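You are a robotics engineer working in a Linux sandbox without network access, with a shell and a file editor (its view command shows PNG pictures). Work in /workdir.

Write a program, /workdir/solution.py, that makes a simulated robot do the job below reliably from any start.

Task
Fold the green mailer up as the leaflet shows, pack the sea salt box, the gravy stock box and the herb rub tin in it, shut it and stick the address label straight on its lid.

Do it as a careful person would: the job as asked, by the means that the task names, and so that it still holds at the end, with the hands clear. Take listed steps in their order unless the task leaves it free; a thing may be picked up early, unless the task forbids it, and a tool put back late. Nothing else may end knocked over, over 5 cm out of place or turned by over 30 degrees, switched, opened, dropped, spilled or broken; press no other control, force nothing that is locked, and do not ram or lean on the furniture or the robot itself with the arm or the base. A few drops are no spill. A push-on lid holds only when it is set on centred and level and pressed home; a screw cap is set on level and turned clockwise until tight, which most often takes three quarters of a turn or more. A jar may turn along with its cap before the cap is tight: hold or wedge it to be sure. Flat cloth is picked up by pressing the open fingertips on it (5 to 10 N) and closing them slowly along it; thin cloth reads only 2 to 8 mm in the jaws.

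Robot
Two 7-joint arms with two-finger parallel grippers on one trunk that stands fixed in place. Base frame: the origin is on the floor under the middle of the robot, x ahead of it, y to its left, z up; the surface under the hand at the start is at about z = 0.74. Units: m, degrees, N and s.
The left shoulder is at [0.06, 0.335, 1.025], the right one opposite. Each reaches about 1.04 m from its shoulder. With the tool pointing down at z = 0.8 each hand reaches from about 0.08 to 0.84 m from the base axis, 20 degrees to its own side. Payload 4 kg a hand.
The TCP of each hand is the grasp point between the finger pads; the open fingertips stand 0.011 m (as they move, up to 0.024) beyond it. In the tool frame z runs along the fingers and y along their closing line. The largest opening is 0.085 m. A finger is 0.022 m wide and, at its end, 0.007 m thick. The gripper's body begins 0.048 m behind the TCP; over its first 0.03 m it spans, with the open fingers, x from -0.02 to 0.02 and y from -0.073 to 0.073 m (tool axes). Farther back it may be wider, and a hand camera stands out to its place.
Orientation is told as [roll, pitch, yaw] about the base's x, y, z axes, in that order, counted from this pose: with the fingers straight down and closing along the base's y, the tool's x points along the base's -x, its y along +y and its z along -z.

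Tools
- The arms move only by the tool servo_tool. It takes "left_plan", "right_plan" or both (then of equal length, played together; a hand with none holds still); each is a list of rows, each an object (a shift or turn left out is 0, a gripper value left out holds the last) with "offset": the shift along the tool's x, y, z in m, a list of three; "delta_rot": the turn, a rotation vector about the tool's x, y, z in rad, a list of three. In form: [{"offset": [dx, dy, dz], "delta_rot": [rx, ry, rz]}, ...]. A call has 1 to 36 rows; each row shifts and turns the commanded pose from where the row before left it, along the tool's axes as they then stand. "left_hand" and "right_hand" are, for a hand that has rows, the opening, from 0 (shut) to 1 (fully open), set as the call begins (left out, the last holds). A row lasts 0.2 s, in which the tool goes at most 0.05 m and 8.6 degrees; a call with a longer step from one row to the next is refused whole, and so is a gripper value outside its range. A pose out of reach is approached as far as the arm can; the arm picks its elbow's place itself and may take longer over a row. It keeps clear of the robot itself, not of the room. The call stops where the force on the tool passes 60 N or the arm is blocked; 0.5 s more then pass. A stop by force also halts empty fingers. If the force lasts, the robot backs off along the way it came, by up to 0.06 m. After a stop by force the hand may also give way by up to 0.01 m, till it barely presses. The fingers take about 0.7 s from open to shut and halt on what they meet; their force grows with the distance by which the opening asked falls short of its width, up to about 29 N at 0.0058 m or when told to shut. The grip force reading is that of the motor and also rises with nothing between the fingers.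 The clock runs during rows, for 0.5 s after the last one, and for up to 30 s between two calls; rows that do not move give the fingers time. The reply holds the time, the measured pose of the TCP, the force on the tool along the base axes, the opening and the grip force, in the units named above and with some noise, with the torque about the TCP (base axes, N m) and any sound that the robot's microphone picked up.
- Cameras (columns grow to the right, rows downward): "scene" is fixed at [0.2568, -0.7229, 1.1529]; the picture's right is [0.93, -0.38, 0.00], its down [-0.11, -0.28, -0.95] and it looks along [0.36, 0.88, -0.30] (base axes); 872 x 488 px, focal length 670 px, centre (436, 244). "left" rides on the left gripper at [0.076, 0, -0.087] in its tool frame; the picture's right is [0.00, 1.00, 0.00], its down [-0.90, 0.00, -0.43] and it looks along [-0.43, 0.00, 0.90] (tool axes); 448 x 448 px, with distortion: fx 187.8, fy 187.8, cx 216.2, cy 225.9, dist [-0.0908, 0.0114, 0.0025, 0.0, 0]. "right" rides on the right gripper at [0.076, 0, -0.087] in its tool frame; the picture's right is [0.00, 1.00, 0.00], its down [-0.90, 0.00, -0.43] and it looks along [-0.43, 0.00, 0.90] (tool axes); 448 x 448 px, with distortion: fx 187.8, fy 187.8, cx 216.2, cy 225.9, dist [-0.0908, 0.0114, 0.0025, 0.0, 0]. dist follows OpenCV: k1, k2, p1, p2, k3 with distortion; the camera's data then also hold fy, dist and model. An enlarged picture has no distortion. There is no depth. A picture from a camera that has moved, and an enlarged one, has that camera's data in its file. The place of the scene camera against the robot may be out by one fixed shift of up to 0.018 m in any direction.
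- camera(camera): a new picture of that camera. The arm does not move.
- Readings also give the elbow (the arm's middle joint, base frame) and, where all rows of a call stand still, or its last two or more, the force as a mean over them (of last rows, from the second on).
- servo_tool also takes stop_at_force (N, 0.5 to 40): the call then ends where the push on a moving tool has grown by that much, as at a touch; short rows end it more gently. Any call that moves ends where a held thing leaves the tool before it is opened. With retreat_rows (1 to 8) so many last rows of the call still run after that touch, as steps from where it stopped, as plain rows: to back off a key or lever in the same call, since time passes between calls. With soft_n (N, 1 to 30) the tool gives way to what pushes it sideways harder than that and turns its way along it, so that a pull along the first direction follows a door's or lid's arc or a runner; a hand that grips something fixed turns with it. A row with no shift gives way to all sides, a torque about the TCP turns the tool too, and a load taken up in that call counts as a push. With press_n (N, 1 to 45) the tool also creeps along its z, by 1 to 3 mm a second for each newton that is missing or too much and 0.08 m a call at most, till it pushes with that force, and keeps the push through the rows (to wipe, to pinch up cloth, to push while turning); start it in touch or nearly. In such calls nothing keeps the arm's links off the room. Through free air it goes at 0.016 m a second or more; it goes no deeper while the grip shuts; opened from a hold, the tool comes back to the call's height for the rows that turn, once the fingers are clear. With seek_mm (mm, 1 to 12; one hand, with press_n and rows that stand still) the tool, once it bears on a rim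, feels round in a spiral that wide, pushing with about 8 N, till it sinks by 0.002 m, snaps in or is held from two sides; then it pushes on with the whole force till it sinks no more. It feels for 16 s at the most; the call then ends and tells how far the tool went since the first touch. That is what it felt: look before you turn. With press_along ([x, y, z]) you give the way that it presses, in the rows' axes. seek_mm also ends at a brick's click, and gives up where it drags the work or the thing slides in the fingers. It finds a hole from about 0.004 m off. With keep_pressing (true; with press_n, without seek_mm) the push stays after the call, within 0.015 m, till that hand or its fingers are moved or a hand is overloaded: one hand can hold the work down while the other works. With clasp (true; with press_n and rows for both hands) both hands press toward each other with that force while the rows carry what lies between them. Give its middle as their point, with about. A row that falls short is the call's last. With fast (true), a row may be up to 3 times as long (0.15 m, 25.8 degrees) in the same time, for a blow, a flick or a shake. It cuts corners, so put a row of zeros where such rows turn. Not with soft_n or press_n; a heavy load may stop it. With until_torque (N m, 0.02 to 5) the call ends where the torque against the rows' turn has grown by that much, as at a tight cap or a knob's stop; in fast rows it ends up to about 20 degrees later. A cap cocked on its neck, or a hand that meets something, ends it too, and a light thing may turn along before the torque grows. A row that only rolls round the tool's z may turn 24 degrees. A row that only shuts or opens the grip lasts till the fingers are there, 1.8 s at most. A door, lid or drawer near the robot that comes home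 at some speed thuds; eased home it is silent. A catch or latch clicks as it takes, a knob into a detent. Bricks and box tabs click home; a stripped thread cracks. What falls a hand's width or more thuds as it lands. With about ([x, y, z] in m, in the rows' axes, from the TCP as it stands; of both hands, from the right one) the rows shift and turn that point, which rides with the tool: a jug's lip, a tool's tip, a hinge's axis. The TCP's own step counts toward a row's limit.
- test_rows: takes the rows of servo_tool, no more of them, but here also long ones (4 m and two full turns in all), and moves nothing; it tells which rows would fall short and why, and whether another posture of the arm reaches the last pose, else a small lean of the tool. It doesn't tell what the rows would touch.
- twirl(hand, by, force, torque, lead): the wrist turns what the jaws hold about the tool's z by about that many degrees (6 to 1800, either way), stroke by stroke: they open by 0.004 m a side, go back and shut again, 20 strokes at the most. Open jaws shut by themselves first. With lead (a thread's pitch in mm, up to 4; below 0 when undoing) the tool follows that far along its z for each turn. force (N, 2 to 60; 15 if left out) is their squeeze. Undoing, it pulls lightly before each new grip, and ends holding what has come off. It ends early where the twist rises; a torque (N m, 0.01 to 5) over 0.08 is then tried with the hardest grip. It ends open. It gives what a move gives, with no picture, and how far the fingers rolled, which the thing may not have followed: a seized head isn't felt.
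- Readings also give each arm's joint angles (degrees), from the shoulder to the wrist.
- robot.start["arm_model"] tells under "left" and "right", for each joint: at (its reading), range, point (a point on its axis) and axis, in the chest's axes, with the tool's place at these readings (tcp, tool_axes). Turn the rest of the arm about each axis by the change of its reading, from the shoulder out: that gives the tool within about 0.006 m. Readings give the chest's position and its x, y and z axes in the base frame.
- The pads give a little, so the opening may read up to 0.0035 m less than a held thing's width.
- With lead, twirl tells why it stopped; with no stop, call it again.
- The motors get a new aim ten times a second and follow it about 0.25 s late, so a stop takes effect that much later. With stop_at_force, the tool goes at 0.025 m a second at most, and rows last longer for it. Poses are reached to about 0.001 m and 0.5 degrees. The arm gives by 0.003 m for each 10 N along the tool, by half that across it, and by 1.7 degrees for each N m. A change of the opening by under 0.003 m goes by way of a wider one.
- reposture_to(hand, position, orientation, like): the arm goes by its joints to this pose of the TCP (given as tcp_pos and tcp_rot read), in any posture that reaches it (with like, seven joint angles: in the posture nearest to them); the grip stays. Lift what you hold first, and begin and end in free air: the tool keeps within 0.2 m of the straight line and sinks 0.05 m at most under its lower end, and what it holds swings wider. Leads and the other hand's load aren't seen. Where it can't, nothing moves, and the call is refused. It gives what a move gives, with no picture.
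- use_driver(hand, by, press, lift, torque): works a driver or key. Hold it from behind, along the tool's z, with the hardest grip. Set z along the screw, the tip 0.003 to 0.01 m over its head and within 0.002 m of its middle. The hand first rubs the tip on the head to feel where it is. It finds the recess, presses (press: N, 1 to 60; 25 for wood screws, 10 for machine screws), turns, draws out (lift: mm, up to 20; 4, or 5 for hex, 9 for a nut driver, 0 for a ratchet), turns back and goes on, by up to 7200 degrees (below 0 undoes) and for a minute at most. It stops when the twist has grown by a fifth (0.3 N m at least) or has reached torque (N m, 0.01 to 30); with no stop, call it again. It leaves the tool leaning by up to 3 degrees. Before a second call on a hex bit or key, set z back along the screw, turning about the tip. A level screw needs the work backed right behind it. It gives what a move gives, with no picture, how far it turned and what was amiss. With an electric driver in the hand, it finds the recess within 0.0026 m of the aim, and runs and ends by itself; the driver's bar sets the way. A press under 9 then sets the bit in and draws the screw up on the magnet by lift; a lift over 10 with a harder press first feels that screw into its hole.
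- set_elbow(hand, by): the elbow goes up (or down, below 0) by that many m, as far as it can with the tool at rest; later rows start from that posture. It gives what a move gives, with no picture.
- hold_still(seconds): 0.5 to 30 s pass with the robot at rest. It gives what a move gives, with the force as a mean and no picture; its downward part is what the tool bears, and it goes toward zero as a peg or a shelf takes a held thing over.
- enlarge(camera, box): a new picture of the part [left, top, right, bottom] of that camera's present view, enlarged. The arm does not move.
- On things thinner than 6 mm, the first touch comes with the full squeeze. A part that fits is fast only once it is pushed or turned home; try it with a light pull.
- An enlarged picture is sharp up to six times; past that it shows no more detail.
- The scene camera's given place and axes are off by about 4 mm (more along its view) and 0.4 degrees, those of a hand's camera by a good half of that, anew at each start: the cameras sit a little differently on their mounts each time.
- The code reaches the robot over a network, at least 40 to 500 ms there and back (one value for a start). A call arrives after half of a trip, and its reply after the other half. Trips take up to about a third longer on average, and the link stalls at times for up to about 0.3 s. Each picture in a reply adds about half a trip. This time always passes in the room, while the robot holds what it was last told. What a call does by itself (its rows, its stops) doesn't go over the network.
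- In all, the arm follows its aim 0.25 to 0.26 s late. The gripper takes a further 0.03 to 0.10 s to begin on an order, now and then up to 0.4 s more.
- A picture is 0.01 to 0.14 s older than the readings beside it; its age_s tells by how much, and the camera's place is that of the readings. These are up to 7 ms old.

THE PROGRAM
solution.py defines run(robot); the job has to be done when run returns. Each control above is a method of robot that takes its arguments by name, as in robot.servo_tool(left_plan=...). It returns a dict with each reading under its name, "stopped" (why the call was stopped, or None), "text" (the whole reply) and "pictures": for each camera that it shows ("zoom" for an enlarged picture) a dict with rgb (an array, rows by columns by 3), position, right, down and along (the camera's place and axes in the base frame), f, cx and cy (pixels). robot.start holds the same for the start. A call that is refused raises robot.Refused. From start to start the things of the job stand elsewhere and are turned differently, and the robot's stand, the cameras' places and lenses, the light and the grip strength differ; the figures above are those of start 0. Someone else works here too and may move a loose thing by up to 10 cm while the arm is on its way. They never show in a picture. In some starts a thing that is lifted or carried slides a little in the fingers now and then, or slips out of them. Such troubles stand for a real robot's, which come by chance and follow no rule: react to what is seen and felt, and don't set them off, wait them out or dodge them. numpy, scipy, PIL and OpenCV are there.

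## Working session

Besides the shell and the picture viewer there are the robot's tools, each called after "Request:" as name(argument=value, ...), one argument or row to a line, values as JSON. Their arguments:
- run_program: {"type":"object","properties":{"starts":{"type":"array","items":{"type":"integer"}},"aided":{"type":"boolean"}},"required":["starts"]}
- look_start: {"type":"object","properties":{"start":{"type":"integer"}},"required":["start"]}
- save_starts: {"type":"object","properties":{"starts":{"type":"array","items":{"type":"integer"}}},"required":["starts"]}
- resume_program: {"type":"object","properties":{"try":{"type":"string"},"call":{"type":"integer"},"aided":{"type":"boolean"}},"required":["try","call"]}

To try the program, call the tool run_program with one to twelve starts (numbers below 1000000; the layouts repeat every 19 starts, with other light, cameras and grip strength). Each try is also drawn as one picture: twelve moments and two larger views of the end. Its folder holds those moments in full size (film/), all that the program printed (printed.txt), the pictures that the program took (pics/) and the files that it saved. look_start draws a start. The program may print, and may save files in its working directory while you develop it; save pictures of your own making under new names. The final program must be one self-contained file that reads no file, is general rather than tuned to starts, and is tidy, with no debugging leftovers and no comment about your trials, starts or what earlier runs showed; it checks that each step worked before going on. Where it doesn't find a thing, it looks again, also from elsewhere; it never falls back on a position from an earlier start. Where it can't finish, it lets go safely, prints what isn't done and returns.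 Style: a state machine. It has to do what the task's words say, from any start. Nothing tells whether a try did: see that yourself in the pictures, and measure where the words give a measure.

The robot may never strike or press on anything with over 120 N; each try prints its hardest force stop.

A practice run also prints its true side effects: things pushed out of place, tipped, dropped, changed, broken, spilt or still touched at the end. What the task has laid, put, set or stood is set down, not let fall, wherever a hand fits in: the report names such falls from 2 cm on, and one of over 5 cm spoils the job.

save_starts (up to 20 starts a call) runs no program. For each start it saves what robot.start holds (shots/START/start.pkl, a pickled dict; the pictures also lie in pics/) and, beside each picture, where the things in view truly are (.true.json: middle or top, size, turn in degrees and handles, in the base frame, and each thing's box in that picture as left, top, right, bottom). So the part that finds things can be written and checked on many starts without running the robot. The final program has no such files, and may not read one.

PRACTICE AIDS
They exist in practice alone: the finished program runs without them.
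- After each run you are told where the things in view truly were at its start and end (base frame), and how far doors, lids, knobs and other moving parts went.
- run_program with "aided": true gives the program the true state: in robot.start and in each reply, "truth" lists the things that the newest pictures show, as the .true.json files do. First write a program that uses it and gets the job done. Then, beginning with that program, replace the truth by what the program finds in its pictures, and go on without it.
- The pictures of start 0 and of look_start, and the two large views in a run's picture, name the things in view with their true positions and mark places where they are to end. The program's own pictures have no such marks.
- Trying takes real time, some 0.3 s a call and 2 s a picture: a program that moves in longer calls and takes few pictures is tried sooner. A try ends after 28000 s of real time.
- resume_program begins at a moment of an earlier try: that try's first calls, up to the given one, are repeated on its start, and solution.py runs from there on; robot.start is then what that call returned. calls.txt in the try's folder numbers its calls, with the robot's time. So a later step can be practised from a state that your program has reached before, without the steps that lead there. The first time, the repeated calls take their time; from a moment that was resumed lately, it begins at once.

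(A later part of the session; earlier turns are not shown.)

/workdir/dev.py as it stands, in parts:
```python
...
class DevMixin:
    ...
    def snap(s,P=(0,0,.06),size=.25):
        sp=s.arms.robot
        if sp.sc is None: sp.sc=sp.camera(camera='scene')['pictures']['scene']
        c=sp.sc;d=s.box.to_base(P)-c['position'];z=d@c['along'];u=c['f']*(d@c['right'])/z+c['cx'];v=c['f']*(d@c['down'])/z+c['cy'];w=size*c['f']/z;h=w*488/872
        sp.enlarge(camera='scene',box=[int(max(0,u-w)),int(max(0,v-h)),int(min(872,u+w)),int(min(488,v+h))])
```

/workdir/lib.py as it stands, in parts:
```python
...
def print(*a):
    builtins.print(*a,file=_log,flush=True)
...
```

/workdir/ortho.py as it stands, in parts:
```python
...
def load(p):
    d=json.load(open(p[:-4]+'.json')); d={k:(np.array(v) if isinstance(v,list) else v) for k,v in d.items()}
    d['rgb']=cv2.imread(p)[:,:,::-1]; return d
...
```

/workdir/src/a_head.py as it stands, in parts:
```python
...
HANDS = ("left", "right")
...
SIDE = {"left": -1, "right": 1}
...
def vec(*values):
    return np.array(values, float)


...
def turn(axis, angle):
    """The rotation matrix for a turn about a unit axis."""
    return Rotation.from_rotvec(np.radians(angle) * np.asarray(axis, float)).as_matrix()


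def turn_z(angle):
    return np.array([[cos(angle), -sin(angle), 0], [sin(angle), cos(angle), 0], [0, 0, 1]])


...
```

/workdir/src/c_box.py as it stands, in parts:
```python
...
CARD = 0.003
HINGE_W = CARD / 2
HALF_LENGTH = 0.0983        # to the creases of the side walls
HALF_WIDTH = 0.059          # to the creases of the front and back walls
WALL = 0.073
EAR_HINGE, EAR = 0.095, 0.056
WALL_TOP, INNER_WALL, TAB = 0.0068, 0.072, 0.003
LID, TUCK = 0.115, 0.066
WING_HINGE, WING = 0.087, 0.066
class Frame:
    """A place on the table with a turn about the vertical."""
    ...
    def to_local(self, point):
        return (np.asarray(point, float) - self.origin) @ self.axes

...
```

View /workdir/m0.png

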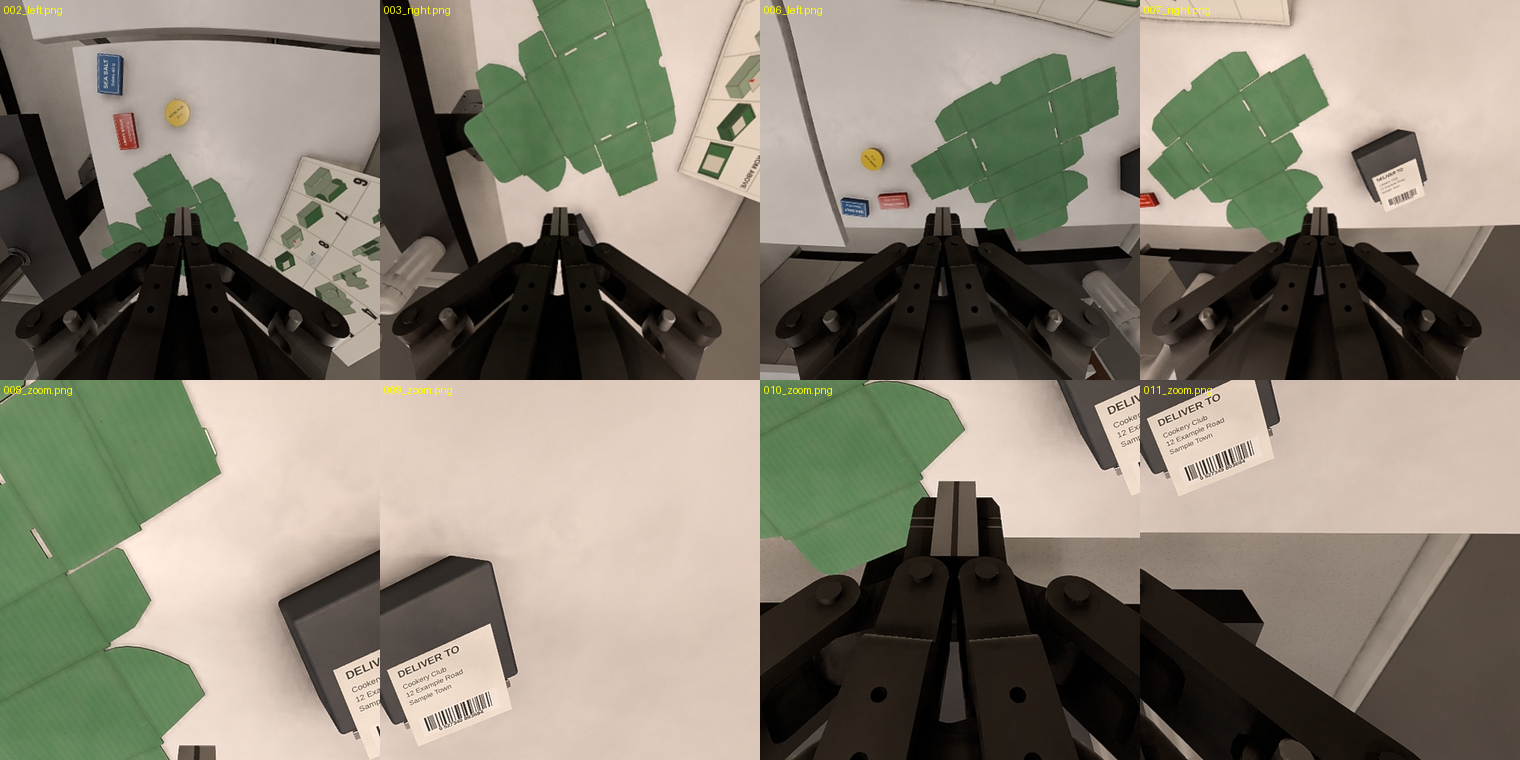

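```bash
cd /workdir
cat > src/d_sight.py <<'EOF'
# ---------------------------------------------------------------------------- seeing

CAMERAS = HANDS + ("scene",)
MOUNT_SPREAD = {"left": vec(*[0.003] * 3, *[0.005] * 3), "right": vec(*[0.003] * 3, *[0.005] * 3),
                "scene": vec(*[0.012] * 3, *[0.008] * 3)}

# `measure` is how strongly a pixel shows the colour; `least` is the share of its brightness that counts.
Colour = namedtuple("Colour", "measure least")
GREEN = Colour(lambda r, g, b: g - np.maximum(r, b), 0.13)
BLUE = Colour(lambda r, g, b: b - np.maximum(r, g), 0.13)
RED = Colour(lambda r, g, b: r - np.maximum(g, b), 0.4)
YELLOW = Colour(lambda r, g, b: np.minimum(r, g) - b - np.abs(r - g) / 2, 0.1)
WHITE = Colour(lambda r, g, b: cv2.morphologyEx(np.minimum(r, b), cv2.MORPH_CLOSE, np.ones((5, 5))) - 0.5, 0.0)


class View:
    """A picture without distortion, its colours as shares of the table's grey."""

    def __init__(self, camera, picture, mount):
        self.camera, self.mount = camera, mount
        self.given = vec(*picture["position"]), np.column_stack([picture[key] for key in ("right", "down", "along")])
        self.lens = np.array([[picture["f"], 0, picture["cx"]], [0, picture.get("fy", picture["f"]), picture["cy"]], [0, 0, 1]])
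        rgb = np.ascontiguousarray(picture["rgb"]).astype(np.float32)
        light = rgb.reshape(-1, 3)[::7]
        light = light[np.ptp(light, axis=1) < 0.25 * light.max(1)]
        rgb /= np.median(light[light[:, 1] >= np.percentile(light[:, 1], 65)], 0)
        if "dist" in picture:
            bent, self.lens = self.lens, self.lens + [[0, 0, 30], [0, 0, 30], [0, 0, 0]]
            size = rgb.shape[1] + 60, rgb.shape[0] + 60
            maps = cv2.initUndistortRectifyMap(bent, vec(*picture["dist"]), None, self.lens, size, cv2.CV_32FC1)
            rgb = cv2.remap(rgb, *maps, cv2.INTER_LINEAR)
        self.rgb = cv2.GaussianBlur(rgb, (0, 0), 0.6)
        self.brightness = self.rgb.max(2)
        self.chroma = self.brightness - self.rgb.min(2)
        self.dark = (self.brightness < 0.36) & (self.chroma < 0.05)
        self.own_hand = np.zeros_like(self.dark)
        if camera in HANDS:
            blobs = cv2.connectedComponents(self.dark.astype(np.uint8))[1]
            self.own_hand = self.dark & np.isin(blobs, blobs[-1])
        self.layers = {}

    def pose(self):
        place, axes = self.given
        return place + axes @ self.mount[:3], axes @ Rotation.from_rotvec(self.mount[3:]).as_matrix()

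    def matrix(self):
        place, axes = self.pose()
        return self.lens @ np.column_stack([axes.T, -axes.T @ place])

    def project(self, points):
        matrix = self.matrix()
        image = points @ matrix[:, :3].T + matrix[:, 3]
        return image[..., :2] / np.maximum(image[..., 2:], 0.01)

    def layer(self, colour):
        """How strongly each pixel shows a colour, and a vote: 1 for it, -1 against, 0 where hidden."""
        if colour not in self.layers:
            measure = colour.measure(*cv2.split(self.rgb))
            shown = (measure > colour.least * (self.brightness + 0.08)).astype(np.uint8)
            shown = cv2.morphologyEx(shown, cv2.MORPH_CLOSE, np.ones((3, 3)))
            hidden = self.own_hand if colour is WHITE else self.dark
            self.layers[colour] = measure, np.where(shown, 1, np.where(hidden, 0, -1)).astype(np.float32)
        return self.layers[colour]


def sample(image, pixels):
    return cv2.remap(image, pixels.astype(np.float32), None, cv2.INTER_LINEAR)


class Chart:
    """A grid over the work area, for pictures laid out on a level plane: x down the rows, y across."""

    def __init__(self, cell, corner=(0.1, -0.8), size=(1.0, 1.7)):
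        self.cell, self.corner = cell, vec(*corner)
        self.shape = tuple(np.round(vec(*size) / cell).astype(int))

    def place_of(self, index):
        return self.corner + self.cell * np.asarray(index)

    def index_of(self, place):
        return np.clip(np.round((place - self.corner) / self.cell).astype(int), 0, vec(*self.shape).astype(int) - 1)

    def lay(self, view, image, z):
        plane = np.array([[0, self.cell, self.corner[0]], [self.cell, 0, self.corner[1]], [0, 0, z], [0, 0, 1]])
        warp = view.matrix() @ plane
        rows, columns = np.indices(self.shape)
        ahead = warp[2, 0] * columns + warp[2, 1] * rows + warp[2, 2] > 0.01
        return ahead * cv2.warpPerspective(image.astype(np.float32), warp, self.shape[::-1], flags=cv2.INTER_LINEAR | cv2.WARP_INVERSE_MAP)

    def votes(self, views, colour, z):
        """The mean vote of the views that see each cell."""
        laid = np.array([self.lay(view, view.layer(colour)[1], z) for view in views])
        return laid.sum(0) / np.maximum(np.abs(laid).sum(0), 1)

    def paint(self, polygons):
        image = np.zeros(self.shape, np.uint8)
        for polygon in polygons:
            corners = (polygon[:, :2] - self.corner)[:, ::-1] / self.cell
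            cv2.fillConvexPoly(image, np.round(corners * 16).astype(np.int32), 1, shift=4)
        return image

    def distance_to(self, taken):
        return self.cell * cv2.distanceTransform((taken == 0).astype(np.uint8), cv2.DIST_L2, 5)


def rectangle(u0, u1, v0, v1):
    return [(u0, v0), (u1, v0), (u1, v1), (u0, v1)]


def covered(corners, normals, eye, rays, depth=np.inf):
    """Which rays from the eye pass through a convex face, within that multiple of their length."""
    relative = corners - eye
    sides = np.tensordot(rays, np.cross(relative, np.roll(relative, -1, 1)), (1, 2))
    reach = (relative[:, 0] * normals).sum(1) / (rays @ normals.T + 1e-12)
    return (((sides >= 0).all(2) | (sides <= 0).all(2)) & (reach > 0) & (reach < depth)).any(1)


class Shape:
    """Convex faces on hinged parts. Its state is x, y, z, yaw and the angle of each hinge."""

    def __init__(self, colour, faces, hinges=(), thickness=0.0):
        self.colour, self.hinges, self.thickness = colour, hinges, thickness
        self.parts = np.array([part for part, _ in faces])
        most = max(len(outline) for _, outline in faces)
        self.corners = np.array([[*outline, *[outline[-1]] * (most - len(outline))] for _, outline in faces], float)
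        areas = np.cross(self.corners, np.roll(self.corners, -1, 1)).sum(1)
        self.normals = areas / np.linalg.norm(areas, axis=1, keepdims=True)
        marks = []
        for face, outline in enumerate(self.corners):
            for first, second in zip(outline, np.roll(outline, -1, 0)):
                length = np.linalg.norm(second - first)
                count = int(round(length / (0.007 if thickness else 0.004)))
                marks += [(face, first + (second - first) * (k + 0.5) / count, (second - first) / length) for k in range(count)]
        self.mark_faces, self.marks, self.tangents = map(np.array, zip(*marks))
        self.outwards = np.cross(self.tangents, self.normals[self.mark_faces])
        eye = vec(0, 0, 5)
        self.cut = (thickness > 0) & ~covered(self.corners, self.normals, eye, self.marks + 0.001 * self.outwards - eye)

    def placements(self, state):
        """The turn and the shift of each face."""
        turns, shifts = [turn_z(state[3])], [state[:3]]
        for (parent, point, axis), angle in zip(self.hinges, state[4:]):
            turns.append(turns[parent] @ turn(axis, angle))
            shifts.append(shifts[parent] + (turns[parent] - turns[-1]) @ point)
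        return np.array(turns)[self.parts], np.array(shifts)[self.parts]

    def outlines(self, state):
        turns, shifts = self.placements(state)
        return self.corners @ turns.transpose(0, 2, 1) + shifts[:, None]

    def points(self, state):
        turns, shifts = self.placements(state)
        return np.einsum("nij,nj->ni", turns[self.mark_faces], self.marks) + shifts[self.mark_faces]

    def search(self, views, z, cell, yaws, chart=None, rim=None):
        """The best match of the flat shape on a level plane: its x, y and yaw, and a quality up to 1."""
        chart = chart or Chart(cell)
        votes = chart.votes(views, self.colour, z)
        half = cell * np.ceil((np.linalg.norm(self.corners[..., :2], axis=2).max() + 0.04) / cell)
        stencil, best = Chart(cell, (-half, -half), (2 * half + cell,) * 2), (None, -1)
        for yaw in yaws:
            inside = stencil.paint(self.corners @ turn_z(yaw).T)
            around = stencil.distance_to(inside) < 0.014 if rim is None else stencil.paint([rim @ turn_z(yaw).T])
            around = around * (1 - inside)
            match = cv2.filter2D(votes, -1, (inside / inside.sum() - around / around.sum()) / 2, borderType=cv2.BORDER_CONSTANT)
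            if match.max() > best[1]:
                best = vec(*chart.place_of(np.unravel_index(match.argmax(), match.shape)), yaw), match.max()
        return best

    def overlap(self, state, views):
        """The votes of the pixels that the shape covers, in a coarse drawing."""
        outlines, total = self.outlines(state), 0
        for view in views:
            votes = view.layer(self.colour)[1][::2, ::2]
            drawing = np.zeros(votes.shape, np.uint8)
            for corners in np.round(np.clip(view.project(outlines), -4000, 4000) * 8).astype(np.int32):
                cv2.fillConvexPoly(drawing, corners, 1, shift=4)
            total += votes[drawing > 0].sum()
        return total

    def fit_roughly(self, state, spread, views):
        """Move each free value in shrinking steps for as long as the overlap grows."""
        expected, state = state, state.copy()
        free = np.flatnonzero(spread)

        def worth(trial):
            return self.overlap(trial, views) - 6 * (((trial - expected)[free] / spread[free]) ** 2).sum()

        best = worth(state)
        for share in (1, 1, 0.5, 0.5, 0.25, 0.12):
            for index in free:
                for step in (share * spread[index], -share * spread[index]):
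                    while True:
                        trial = state.copy()
                        trial[index] += step
                        gain = worth(trial) - best
                        if gain <= 0:
                            break
                        state, best = trial, best + gain
        return state

    def edges_in(self, view, state, reach):
        """Match the visible outline to the picture's edges.

        Returns the marks that were matched, how far off each is in pixels, how that changes as
        the mark moves, and how many marks should have been seen.
        """
        measure, votes = view.layer(self.colour)
        turns = self.placements(state)[0]
        outlines, normals = self.outlines(state), np.einsum("fij,fj->fi", turns, self.normals)
        tangents, outwards = (np.einsum("nij,nj->ni", turns[self.mark_faces], x) for x in (self.tangents, self.outwards))
        eye, axes = view.pose()
        points = self.points(state)
        distance = np.linalg.norm(points - eye, axis=1, keepdims=True)
        rays = (points - eye) / distance
        facing = (rays * normals[self.mark_faces]).sum(1, keepdims=True)
        across = np.cross(tangents, rays)
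        across *= np.sign((across * outwards).sum(1, keepdims=True)) / (np.linalg.norm(across, axis=1, keepdims=True) + 1e-9)
        cut_shows = self.cut & ((rays * outwards).sum(1) < -0.3)
        points = points - np.sign(facing) * normals[self.mark_faces] * self.thickness / 2
        beyond = points + across * (0.0005 + 1.5 * distance / view.lens[0, 0])
        pixels = view.project(points)
        seen = (np.abs(facing[:, 0]) > 0.08) & ((points - eye) @ axes[:, 2] > 0.05)
        seen &= ((pixels > 3) & (pixels < vec(*votes.shape[::-1]) - 4)).all(1)
        seen &= ~covered(outlines, normals, eye, points - eye, 0.996) & (cut_shows | ~covered(outlines, normals, eye, beyond - eye))
        index = np.flatnonzero(seen)
        if not len(index):
            return index, np.zeros(0), np.zeros((0, 3)), 0
        points, pixels = points[index], pixels[index]
        along = view.project(points + 1e-4 * tangents[index]) - pixels
        normal = along[:, ::-1] * (1, -1) / (np.linalg.norm(along, axis=1, keepdims=True) + 1e-12)
        normal *= np.sign((normal * (view.project(beyond[index]) - pixels)).sum(1, keepdims=True))
        offsets = np.arange(-reach - 1.5, reach + 1.6, 0.5)
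        profile = sample(measure, pixels[:, None] + normal[:, None] * offsets[:, None])
        drop, offsets = profile[:, :-4] - profile[:, 4:], offsets[2:-2]
        peak = 1 + (drop * np.exp(-0.5 * (offsets / reach) ** 2))[:, 1:-1].argmax(1)
        before, here, after = (drop[np.arange(len(peak)), peak + k] for k in (-1, 0, 1))
        miss = offsets[peak] + np.clip(0.25 * (after - before) / np.maximum(2 * here - before - after, 1e-6), -0.5, 0.5)
        sides = sample(votes, pixels[:, None] + normal[:, None] * (miss[:, None, None] + vec(-2, 3)[:, None]))
        open_to_view = (np.abs(sides) > 0.3).all(1)
        matched = open_to_view & (here > 0.025) & (sides[:, 0] > 0)
        slope = np.column_stack([((view.project(points + 1e-4 * axis) - pixels) * normal).sum(1) for axis in np.eye(3)]) / 1e-4
        return index[matched], miss[matched], slope[matched], open_to_view.sum()

    def fit(self, state, spread, views, calibrate=False, reaches=(7, 5, 3.5, 2.5, 2, 2)):
        """Fit the outline to the edges in the views; with `calibrate`, the cameras' mounts too.

        Returns the state, the doubt that is left in it, and the share of the outline that was found.
        """
        expected, state = state, state.copy()
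        free = np.flatnonzero(spread)
        mounts = {view.camera: view.mount for view in views} if calibrate else {}
        scales = np.concatenate([spread[free], *[MOUNT_SPREAD[camera] for camera in mounts]])
        for reach in reaches:
            points = self.points(state)
            moves = np.array([self.points(state + 0.01 * spread * (np.arange(len(state)) == k)) - points for k in free]) / 0.01
            stiffness, pull = np.eye(len(scales)), -np.concatenate([(state - expected)[free], *mounts.values()]) / scales
            found = wanted = 0
            for view in views:
                index, miss, slope, count = self.edges_in(view, state, reach)
                rows = np.zeros((len(index), len(scales)))
                rows[:, :len(free)] = np.einsum("knj,nj->nk", moves[:, index], slope)
                if calibrate:
                    eye, axes = view.pose()
                    column = len(free) + 6 * list(mounts).index(view.camera)
                    rows[:, column:column + 6] = -np.hstack([slope @ axes, np.cross(points[index] - eye, slope) @ axes]) * MOUNT_SPREAD[view.camera]
                weighted = rows.T / (1 + (miss / (0.35 * reach)) ** 2)
                stiffness, pull = stiffness + weighted @ rows, pull + weighted @ miss
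                found, wanted = found + (np.abs(miss) < 1.2).sum(), wanted + count
            step = np.linalg.solve(stiffness, pull) * scales
            state[free] += step[:len(free)]
            for mount, change in zip(mounts.values(), step[len(free):].reshape(-1, 6)):
                mount += change
        doubt = np.zeros(len(state))
        doubt[free] = (np.sqrt(np.diag(np.linalg.inv(stiffness))) * scales)[:len(free)]
        return state, doubt, found / max(wanted, 20)


def prism(colour, outline, height):
    """A thing with upright sides."""
    top = [(*corner, height) for corner in outline]
    sides = [[(*a, 0), (*b, 0), (*b, height), (*a, height)] for a, b in zip(outline, outline[1:] + outline[:1])]
    return Shape(colour, [(0, face) for face in [top] + sides])


EOF
python3 - <<'EOF'
import re
s=open('/workdir/src/c_box.py').read()
print(s[:200])
EOF
cat > src/e_things.py <<'EOF'
# ---------------------------------------------------------------------------- the things

def mailer_shape():
    """The blank's panels, each with its parent, a point of its crease and the way it lies from there."""
    side_top = HALF_LENGTH + WALL
    inner, rim = side_top + WALL_TOP, HALF_WIDTH + WALL
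    end, tuck = inner + INNER_WALL, rim + LID
    ear = [(EAR_HINGE, 0.062), (EAR_HINGE + EAR, 0.062), (EAR_HINGE + EAR, 0.115), (0.123, 0.128), (EAR_HINGE, 0.128)]
    wing = [(WING_HINGE, 0.134), (0.11, 0.142), (0.13, 0.16), (0.153, 0.185), (0.153, 0.219), (WING_HINGE, 0.241)]
    flap = [(0.083, tuck), (0.083, 0.293), (0.077, 0.307), (0.063, tuck + TUCK)]
    panels = {"front": ("floor", (0, -HALF_WIDTH), (0, -1), [rectangle(-EAR_HINGE, EAR_HINGE, -rim, -HALF_WIDTH)]),
              "back": ("floor", (0, HALF_WIDTH), (0, 1), [rectangle(-EAR_HINGE, EAR_HINGE, HALF_WIDTH, rim)]),
              "lid": ("back", (0, rim), (0, 1), [rectangle(-WING_HINGE, WING_HINGE, rim, tuck)]),
              "tuck": ("lid", (0, tuck), (0, 1), [flap + [(-u, v) for u, v in flap[::-1]]])}
    for hand, side in SIDE.items():
        inner_wall = [[(inner, -0.057), (end, -0.054), (end, 0.054), (inner, 0.057)],
                      rectangle(end, end + TAB, 0.019, 0.043), rectangle(end, end + TAB, -0.043, -0.019)]
        for name, parent, crease, outlines in (
                ("front ear", "front", EAR_HINGE, [[(u, -v) for u, v in ear]]), ("back ear", "back", EAR_HINGE, [ear]),
                ("wing", "lid", WING_HINGE, [wing]), ("wall", "floor", HALF_LENGTH, [rectangle(HALF_LENGTH, side_top, -0.061, 0.061)]),
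                ("top", hand + " wall", side_top, [rectangle(side_top, inner, -0.061, 0.061)]), ("inner", hand + " top", inner, inner_wall)):
            panels[f"{hand} {name}"] = parent, (side * crease, 0), (side, 0), [[(side * u, v) for u, v in outline] for outline in outlines]
    names = ["floor", *panels]
    outlines = [[rectangle(-HALF_LENGTH, HALF_LENGTH, -HALF_WIDTH, HALF_WIDTH)]] + [panel[3] for panel in panels.values()]
    faces = [(part, [(u, v, HINGE_W) for u, v in outline]) for part, group in enumerate(outlines) for outline in group]
    hinges = [(names.index(parent), vec(*point, HINGE_W), np.cross(vec(*way, 0), vec(0, 0, 1))) for parent, point, way, _ in panels.values()]
    return Shape(GREEN, faces, hinges, CARD), list(panels)


MAILER, CREASES = mailer_shape()


EOF
cat > vlib.py <<'EOF'
import sys,glob,json,pickle,time
exec(''.join(open(f).read() for f in sorted(glob.glob('/workdir/src/[a-e]_*.py'))))
np.set_printoptions(precision=4,suppress=True,linewidth=200)
def overlay(view,shape,state,scale=2,reach=2.5):
    im=np.clip(view.rgb*210,0,255).astype(np.uint8)[:,:,::-1];im=cv2.resize(im,None,fx=scale,fy=scale,interpolation=cv2.INTER_CUBIC)
    f=lambda p:np.round(((np.clip(p,-3000,3000)+.5)*scale-.5)*16).astype(np.int32)
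    for o in view.project(shape.outlines(state)): cv2.polylines(im,[f(o)],True,(255,0,255),1,cv2.LINE_AA,4)
    idx,miss,_,n=shape.edges_in(view,state,reach)
    for p,m in zip(view.project(shape.points(state)[idx]),miss): cv2.circle(im,tuple(map(int,f(p))),28,(0,255,255) if abs(m)<.6 else (0,0,255) if m>0 else (255,0,0),-1,cv2.LINE_AA,4)
    return im
EOF
cat > /tmp/t1.py <<'EOF'
exec(open('/workdir/vlib.py').read())
for st in (0,5):
    D=pickle.load(open(f'/workdir/runs/061_start{st}/survey.pkl','rb'));M={c:np.zeros(6) for c in CAMERAS}
    t=time.process_time();V=[View(c,p,M[c]) for tag,c,p,_ in D if tag!='z'];t1=time.process_time()
    p,q=MAILER.search([v for v in V if v.camera!='scene'],.743,.007,range(0,360,6));t2=time.process_time()
    s=np.r_[p[:2],.74,p[2],np.zeros(16)];sp=np.r_[.02,.02,0,5,np.zeros(16)]
    s,d,sh=MAILER.fit(s,sp,V,True,(12,9,7,5,3.5,2.5,2,2,2));t3=time.process_time()
    T={x['name']:x for _,_,_,tr in D for x in tr or []}
    print(st,p,q,s[:4],d[:4],sh,T['green mailer']['centre'],T['green mailer']['yaw'],t1-t,t2-t1,t3-t2);print(M)
    fr=Frame(s[0],s[1],.74,s[3]);print({k[13:]:(fr.to_local(v['centre'])[:2]*1e3).round(1).tolist() for k,v in T.items() if k.startswith('green')})
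Z=[View(c,p,M[c]) for tag,c,p,_ in D if tag=='z']
ims=[overlay(V[4],MAILER,s)[60:700,100:900],overlay(V[5],MAILER,s)[60:700,200:1000],overlay(Z[0],MAILER,s,2,6)[:640,:800],overlay(Z[2],MAILER,s,2,6)[:640,:800]]
cv2.imwrite('/workdir/m0.png',np.vstack([np.hstack(ims[:2]),np.hstack(ims[2:])]))
EOF
python3 /tmp/t1.py
```

```text
# ---------------------------------------------------------------------------- the mailer

CARD = 0.003
HINGE_W = CARD / 2
HALF_LENGTH = 0.0983        # to the creases of the side walls
HALF_WIDTH = 0
0 [  0.471   0.124 276.   ] 0.8049533 [  0.4739   0.1186   0.74   279.1876] [0.0002 0.0002 0.     0.0397] 0.9339449541284404 [0.474, 0.119, 0.741] -81.0 0.250308015 0.1581684710000001 0.21554520099999985
{'left': array([ 0.0013, -0.0013, -0.0001, -0.0038,  0.0015, -0.0045]), 'right': array([ 0.003 , -0.0016,  0.    , -0.0042,  0.0064, -0.0071]), 'scene': array([-0.0067,  0.0005, -0.0001, -0.0019, -0.002 ,  0.0002])}Traceback (most recent call last):
  File "/tmp/t1.py", line 10, in <module>
    fr=Frame(s[0],s[1],.74,s[3]);print({k[13:]:(fr.to_local(v['centre'])[:2]*1e3).round(1).tolist() for k,v in T.items() if k.startswith('green')})
                                                            ~^^^^^^^^^^
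KeyError: 'centre'
```

View /workdir/m0.png

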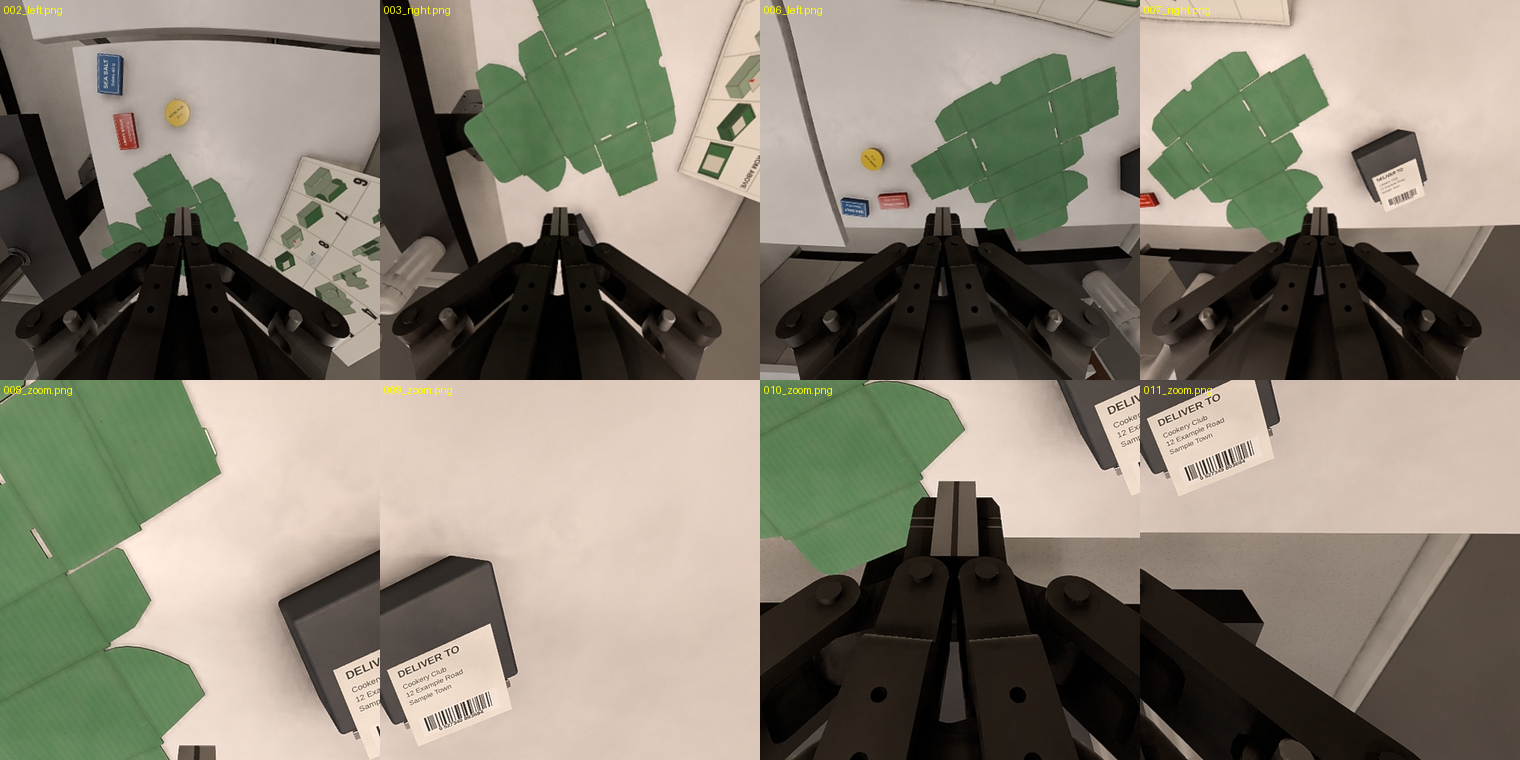

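```bash
cd /workdir; ls; wc -l src/*.py dev.py exp*.py; cat src/a_head.py src/b_arms.py src/c_box.py
```

```text
__pycache__
build.py
dev.py
exp.py
exp_hold.py
exp_label.py
geo0.py
ik.py
last.sh
lay.py
lib.py
m0.png
m1.png
mont.py
ortho.py
pics
runs
shots
solution.py
src
start0
vlib.py
   51 src/a_head.py
  194 src/b_arms.py
   35 src/c_box.py
  285 src/d_sight.py
   32 src/e_things.py
  301 src/f_fold.py
   70 src/g_pack.py
  153 src/h_shut.py
   46 dev.py
   13 exp.py
   35 exp_hold.py
   36 exp_label.py
 1251 total
"""Fold the green mailer, pack the three goods in it, shut it and label it.

Lengths are in m and angles in degrees. The mailer's own frame has its origin on the table
under the middle of its floor, u to its right, v toward its lid and w up.
"""
import re
from collections import namedtuple

import cv2
import numpy as np
from scipy.spatial.transform import Rotation

HANDS = ("left", "right")
OTHER = {"left": "right", "right": "left"}
SIDE = {"left": -1, "right": 1}


class Trouble(Exception):
    """A step did not work."""


def vec(*values):
    return np.array(values, float)


def cos(angle):
    return np.cos(np.radians(angle))


def sin(angle):
    return np.sin(np.radians(angle))


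def turn(axis, angle):
    """The rotation matrix for a turn about a unit axis."""
    return Rotation.from_rotvec(np.radians(angle) * np.asarray(axis, float)).as_matrix()


def turn_z(angle):
    return np.array([[cos(angle), -sin(angle), 0], [sin(angle), cos(angle), 0], [0, 0, 1]])


def wrap(angle, period=360):
    return (angle + period / 2) % period - period / 2


def sweep(first, last, step):
    """Even steps from first to last, both included."""
    return np.linspace(first, last, max(1, int(np.ceil(abs(last - first) / step))) + 1)


# ---------------------------------------------------------------------------- the arms

FULL_OPENING = 0.085
PAD_HALF_WIDTH = 0.011
PAD_THICKNESS = 0.0065
FINGERS_DOWN = np.diag([-1.0, 1.0, -1.0])
MAX_YAW = 25        # the wrists turn through the 360 degrees below this
SHOULDER = {"left": vec(0.06, 0.335, 1.025), "right": vec(0.06, -0.335, 1.025)}
WRIST_TO_TCP = 0.3095
WRIST_REACH = 0.25, 0.71

# The tool's point `tip` is to be at `point`, with the hand turned by `yaw` about the vertical
# and its wrist leaning toward the level vector `lean`, by that many degrees.
Aim = namedtuple("Aim", "point yaw lean tip")


def finger_reach(opening):
    """How far the fingertips stand beyond the TCP."""
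    return np.sqrt(0.05715 ** 2 - (opening / 2 - 0.0054) ** 2) - 0.0329


def fingertips(opening=0.0, x=0.0, y=0.0):
    return vec(x, y, finger_reach(opening))


def lean_matrix(lean):
    return Rotation.from_rotvec(np.radians([-lean[1], lean[0], 0])).as_matrix()


def pose_of(aim):
    axes = lean_matrix(aim.lean) @ turn_z(aim.yaw) @ FINGERS_DOWN
    return aim.point - axes @ aim.tip, axes


def within_reach(hand, aim):
    """The aim, with the wrist leaned where it would be too far from its shoulder or too near."""
    for _ in range(12):
        place, axes = pose_of(aim)
        back = SHOULDER[hand] - (place - WRIST_TO_TCP * axes[:, 2])
        excess = np.linalg.norm(back) - np.clip(np.linalg.norm(back), *WRIST_REACH)
        if abs(excess) < 1e-5:
            break
        aim = aim._replace(lean=aim.lean + back[:2] / np.linalg.norm(back[:2]) * np.clip(160 * excess, -8, 8))
    return aim


def wrist_yaw(yaw):
    return MAX_YAW - (MAX_YAW - yaw) % 360


def aim_of(pose, tip):
    place, axes = pose
    up = -axes[:, 2]
    level = np.hypot(up[0], up[1])
    lean = up[:2] * np.degrees(np.arctan2(level, up[2])) / max(level, 1e-9)
    spin = lean_matrix(lean).T @ axes @ FINGERS_DOWN
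    return Aim(place + axes @ tip, wrist_yaw(np.degrees(np.arctan2(spin[1, 0], spin[0, 0]))), lean, tip)


def blend(first, last, share):
    return Aim(*(a + (b - a) * share for a, b in zip(first, last)))


def gap_between(first, last):
    """The distance and the angle between two poses."""
    angle = np.degrees(Rotation.from_matrix(first[1].T @ last[1]).magnitude())
    return np.linalg.norm(last[0] - first[0]), angle


class Arms:
    """Moves the hands through absolute aims and keeps the newest readings."""

    def __init__(self, robot):
        self.robot = robot
        self.reading = robot.start
        self.commanded = {hand: self.pose(hand) for hand in HANDS}
        self.sounds = []

    def pose(self, hand):
        angles = self.reading[hand + "_tcp_rot"]
        axes = Rotation.from_euler("xyz", angles, degrees=True).as_matrix() @ FINGERS_DOWN
        return vec(*self.reading[hand + "_tcp_pos"]), axes

    def force(self, hand):
        return vec(*self.reading[hand + "_wrist_force"])

    def opening(self, hand):
        return self.reading[hand + "_opening"]

    def tip(self, hand, tip=None):
        """Where a point of the tool is; by default the middle of the fingertips."""
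        place, axes = self.pose(hand)
        return place + axes @ (fingertips(self.opening(hand)) if tip is None else tip)

    def aim(self, hand, tip=None):
        """The hand's present aim."""
        return aim_of(self.commanded[hand], fingertips(self.opening(hand)) if tip is None else tip)

    def move(self, paths, grips=None, step=0.04, **options):
        """Take each hand through its list of aims; tells whether a touch ended the move."""
        rows = self._rows(paths, step)
        left_over = len(next(iter(rows.values())))
        while left_over:
            part = {hand: poses[-left_over:][:36] for hand, poses in rows.items()}
            done, touched = self._send(part, grips or {}, options)
            if touched:
                return True
            left_over -= done
        return False

    def go(self, hand, *aims, grip=None, **options):
        return self.move({hand: aims}, None if grip is None else {hand: grip}, **options)

    def stay(self, hand, rows=3, grip=None, **options):
        """Rows that stand still: time for the fingers, and a mean force."""
        return self.go(hand, *[self.aim(hand)] * rows, grip=grip, **options)

    def shift(self, hand, by, **options):
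        aim = self.aim(hand)
        return self.go(hand, aim._replace(point=aim.point + by), **options)

    def settle(self, hand):
        """In free air, take up the steady part of the arm's error."""
        place, axes = self.commanded[hand]
        self.commanded[hand] = place + 0.7 * (self.pose(hand)[0] - place), axes

    def press(self, hand, force, along=(0, 0, -1), rows=5, keep=True):
        """Creep until the hand pushes with that force, and keep pushing."""
        along = (self.commanded[hand][1].T @ vec(*along)).tolist()
        self.stay(hand, rows, press_n=force, press_along=along, **({"keep_pressing": True} if keep else {}))

    def _rows(self, paths, step):
        """The pose after each row. Hands with equally many aims pass them together."""
        legs = {}
        for hand, aims in paths.items():
            last = self.aim(hand, aims[0].tip)
            if abs(last.yaw - aims[0].yaw) > 350:
                last = last._replace(yaw=aims[0].yaw + wrap(last.yaw - aims[0].yaw))
            legs[hand] = []
            for aim in aims:
                aim = within_reach(hand, aim)
                probes = [pose_of(blend(last, aim, share)) for share in np.linspace(0, 1, 7)]
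                length, angle = 6 * np.max([gap_between(*pair) for pair in zip(probes, probes[1:])], 0)
                legs[hand].append((last, aim, max(1, int(np.ceil(max(length / step, angle / 8))))))
                last = aim
        if len({len(leg) for leg in legs.values()}) == 1:
            counts = np.max([[count for _, _, count in leg] for leg in legs.values()], 0)
            legs = {hand: [(a, b, n) for (a, b, _), n in zip(leg, counts)] for hand, leg in legs.items()}
        rows = {hand: [pose_of(blend(a, b, k / n)) for a, b, n in leg for k in range(1, n + 1)]
                for hand, leg in legs.items()}
        longest = max(map(len, rows.values()))
        return {hand: poses + poses[-1:] * (longest - len(poses)) for hand, poses in rows.items()}

    def _send(self, rows, grips, options):
        """One call; tells how many rows are done and whether a touch ended it."""
        call = dict(options)
        for hand, poses in rows.items():
            place, axes = self.commanded[hand]
            call[hand + "_plan"] = plan = []
            for next_place, next_axes in poses:
                offset = axes.T @ (next_place - place)
                spin = Rotation.from_matrix(axes.T @ next_axes).as_rotvec()
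                offset *= min(1, 0.0499 / max(np.linalg.norm(offset), 1e-9))
                spin *= min(1, 0.1495 / max(np.linalg.norm(spin), 1e-9))
                plan.append({"offset": offset.round(6).tolist(), "delta_rot": spin.round(6).tolist()})
                place, axes = place + axes @ offset, axes @ Rotation.from_rotvec(spin).as_matrix()
            self.commanded[hand] = place, axes
            if hand in grips:
                call[hand + "_hand"] = float(np.clip(grips[hand] / FULL_OPENING, 0, 1))
        self.reading = self.robot.servo_tool(**call)
        stopped = self.reading["stopped"] or ""
        self.sounds += re.findall("click|thud", self.reading["text"])
        short = "out of reach" in self.reading["text"]
        wanted = dict(self.commanded)
        for hand in HANDS if stopped else rows if short or "press_n" in options else ():
            self.commanded[hand] = self.pose(hand)
            distance, angle = gap_between(wanted[hand], self.commanded[hand])
            if short and not stopped and (distance > 0.012 or angle > 5):
                raise Trouble(f"the {hand} hand could not reach its aim")
        count = len(next(iter(rows.values())))
        if not stopped:
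            return count, False
        touched = "as much as was asked" in stopped
        if not touched and "left the tool" not in stopped:
            raise Trouble("the arm was stopped: " + stopped)
        gaps = [[gap_between(pose, self.pose(hand)) for pose in poses] for hand, poses in rows.items()]
        done = int(np.argmin((np.array(gaps) @ [1, 0.002]).sum(0)))
        for hand in HANDS:
            # A stop also relaxes the hand that holds the work down.
            if hand not in rows and gap_between(wanted[hand], self.commanded[hand])[0] > 0.003:
                self._send({hand: [wanted[hand]] * 2}, {}, {})
        return done, touched


# ---------------------------------------------------------------------------- the mailer

CARD = 0.003
HINGE_W = CARD / 2
HALF_LENGTH = 0.0983        # to the creases of the side walls
HALF_WIDTH = 0.059          # to the creases of the front and back walls
WALL = 0.073
EAR_HINGE, EAR = 0.095, 0.056
WALL_TOP, INNER_WALL, TAB = 0.0068, 0.072, 0.003
LID, TUCK = 0.115, 0.066
WING_HINGE, WING = 0.087, 0.066


class Frame:
    """A place on the table with a turn about the vertical."""

    def __init__(self, x, y, z, yaw):
        self.origin, self.yaw, self.axes = vec(x, y, z), yaw, turn_z(yaw)

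    def to_base(self, point):
        return self.origin + np.asarray(point, float) @ self.axes.T

    def to_local(self, point):
        return (np.asarray(point, float) - self.origin) @ self.axes

    def aim(self, point, camera, lean=(0, 0), tip=None):
        """An aim in this frame; `camera` is the direction in which the hand's camera stands out."""
        return Aim(self.to_base(point), wrist_yaw(self.yaw + camera + 180), self.axes[:2, :2] @ vec(*lean),
                   fingertips() if tip is None else tip)


TO_RIGHT, TO_BACK, TO_LEFT, TO_FRONT = 0, 90, 180, 270
OUTWARD = {"left": TO_LEFT, "right": TO_RIGHT}
```

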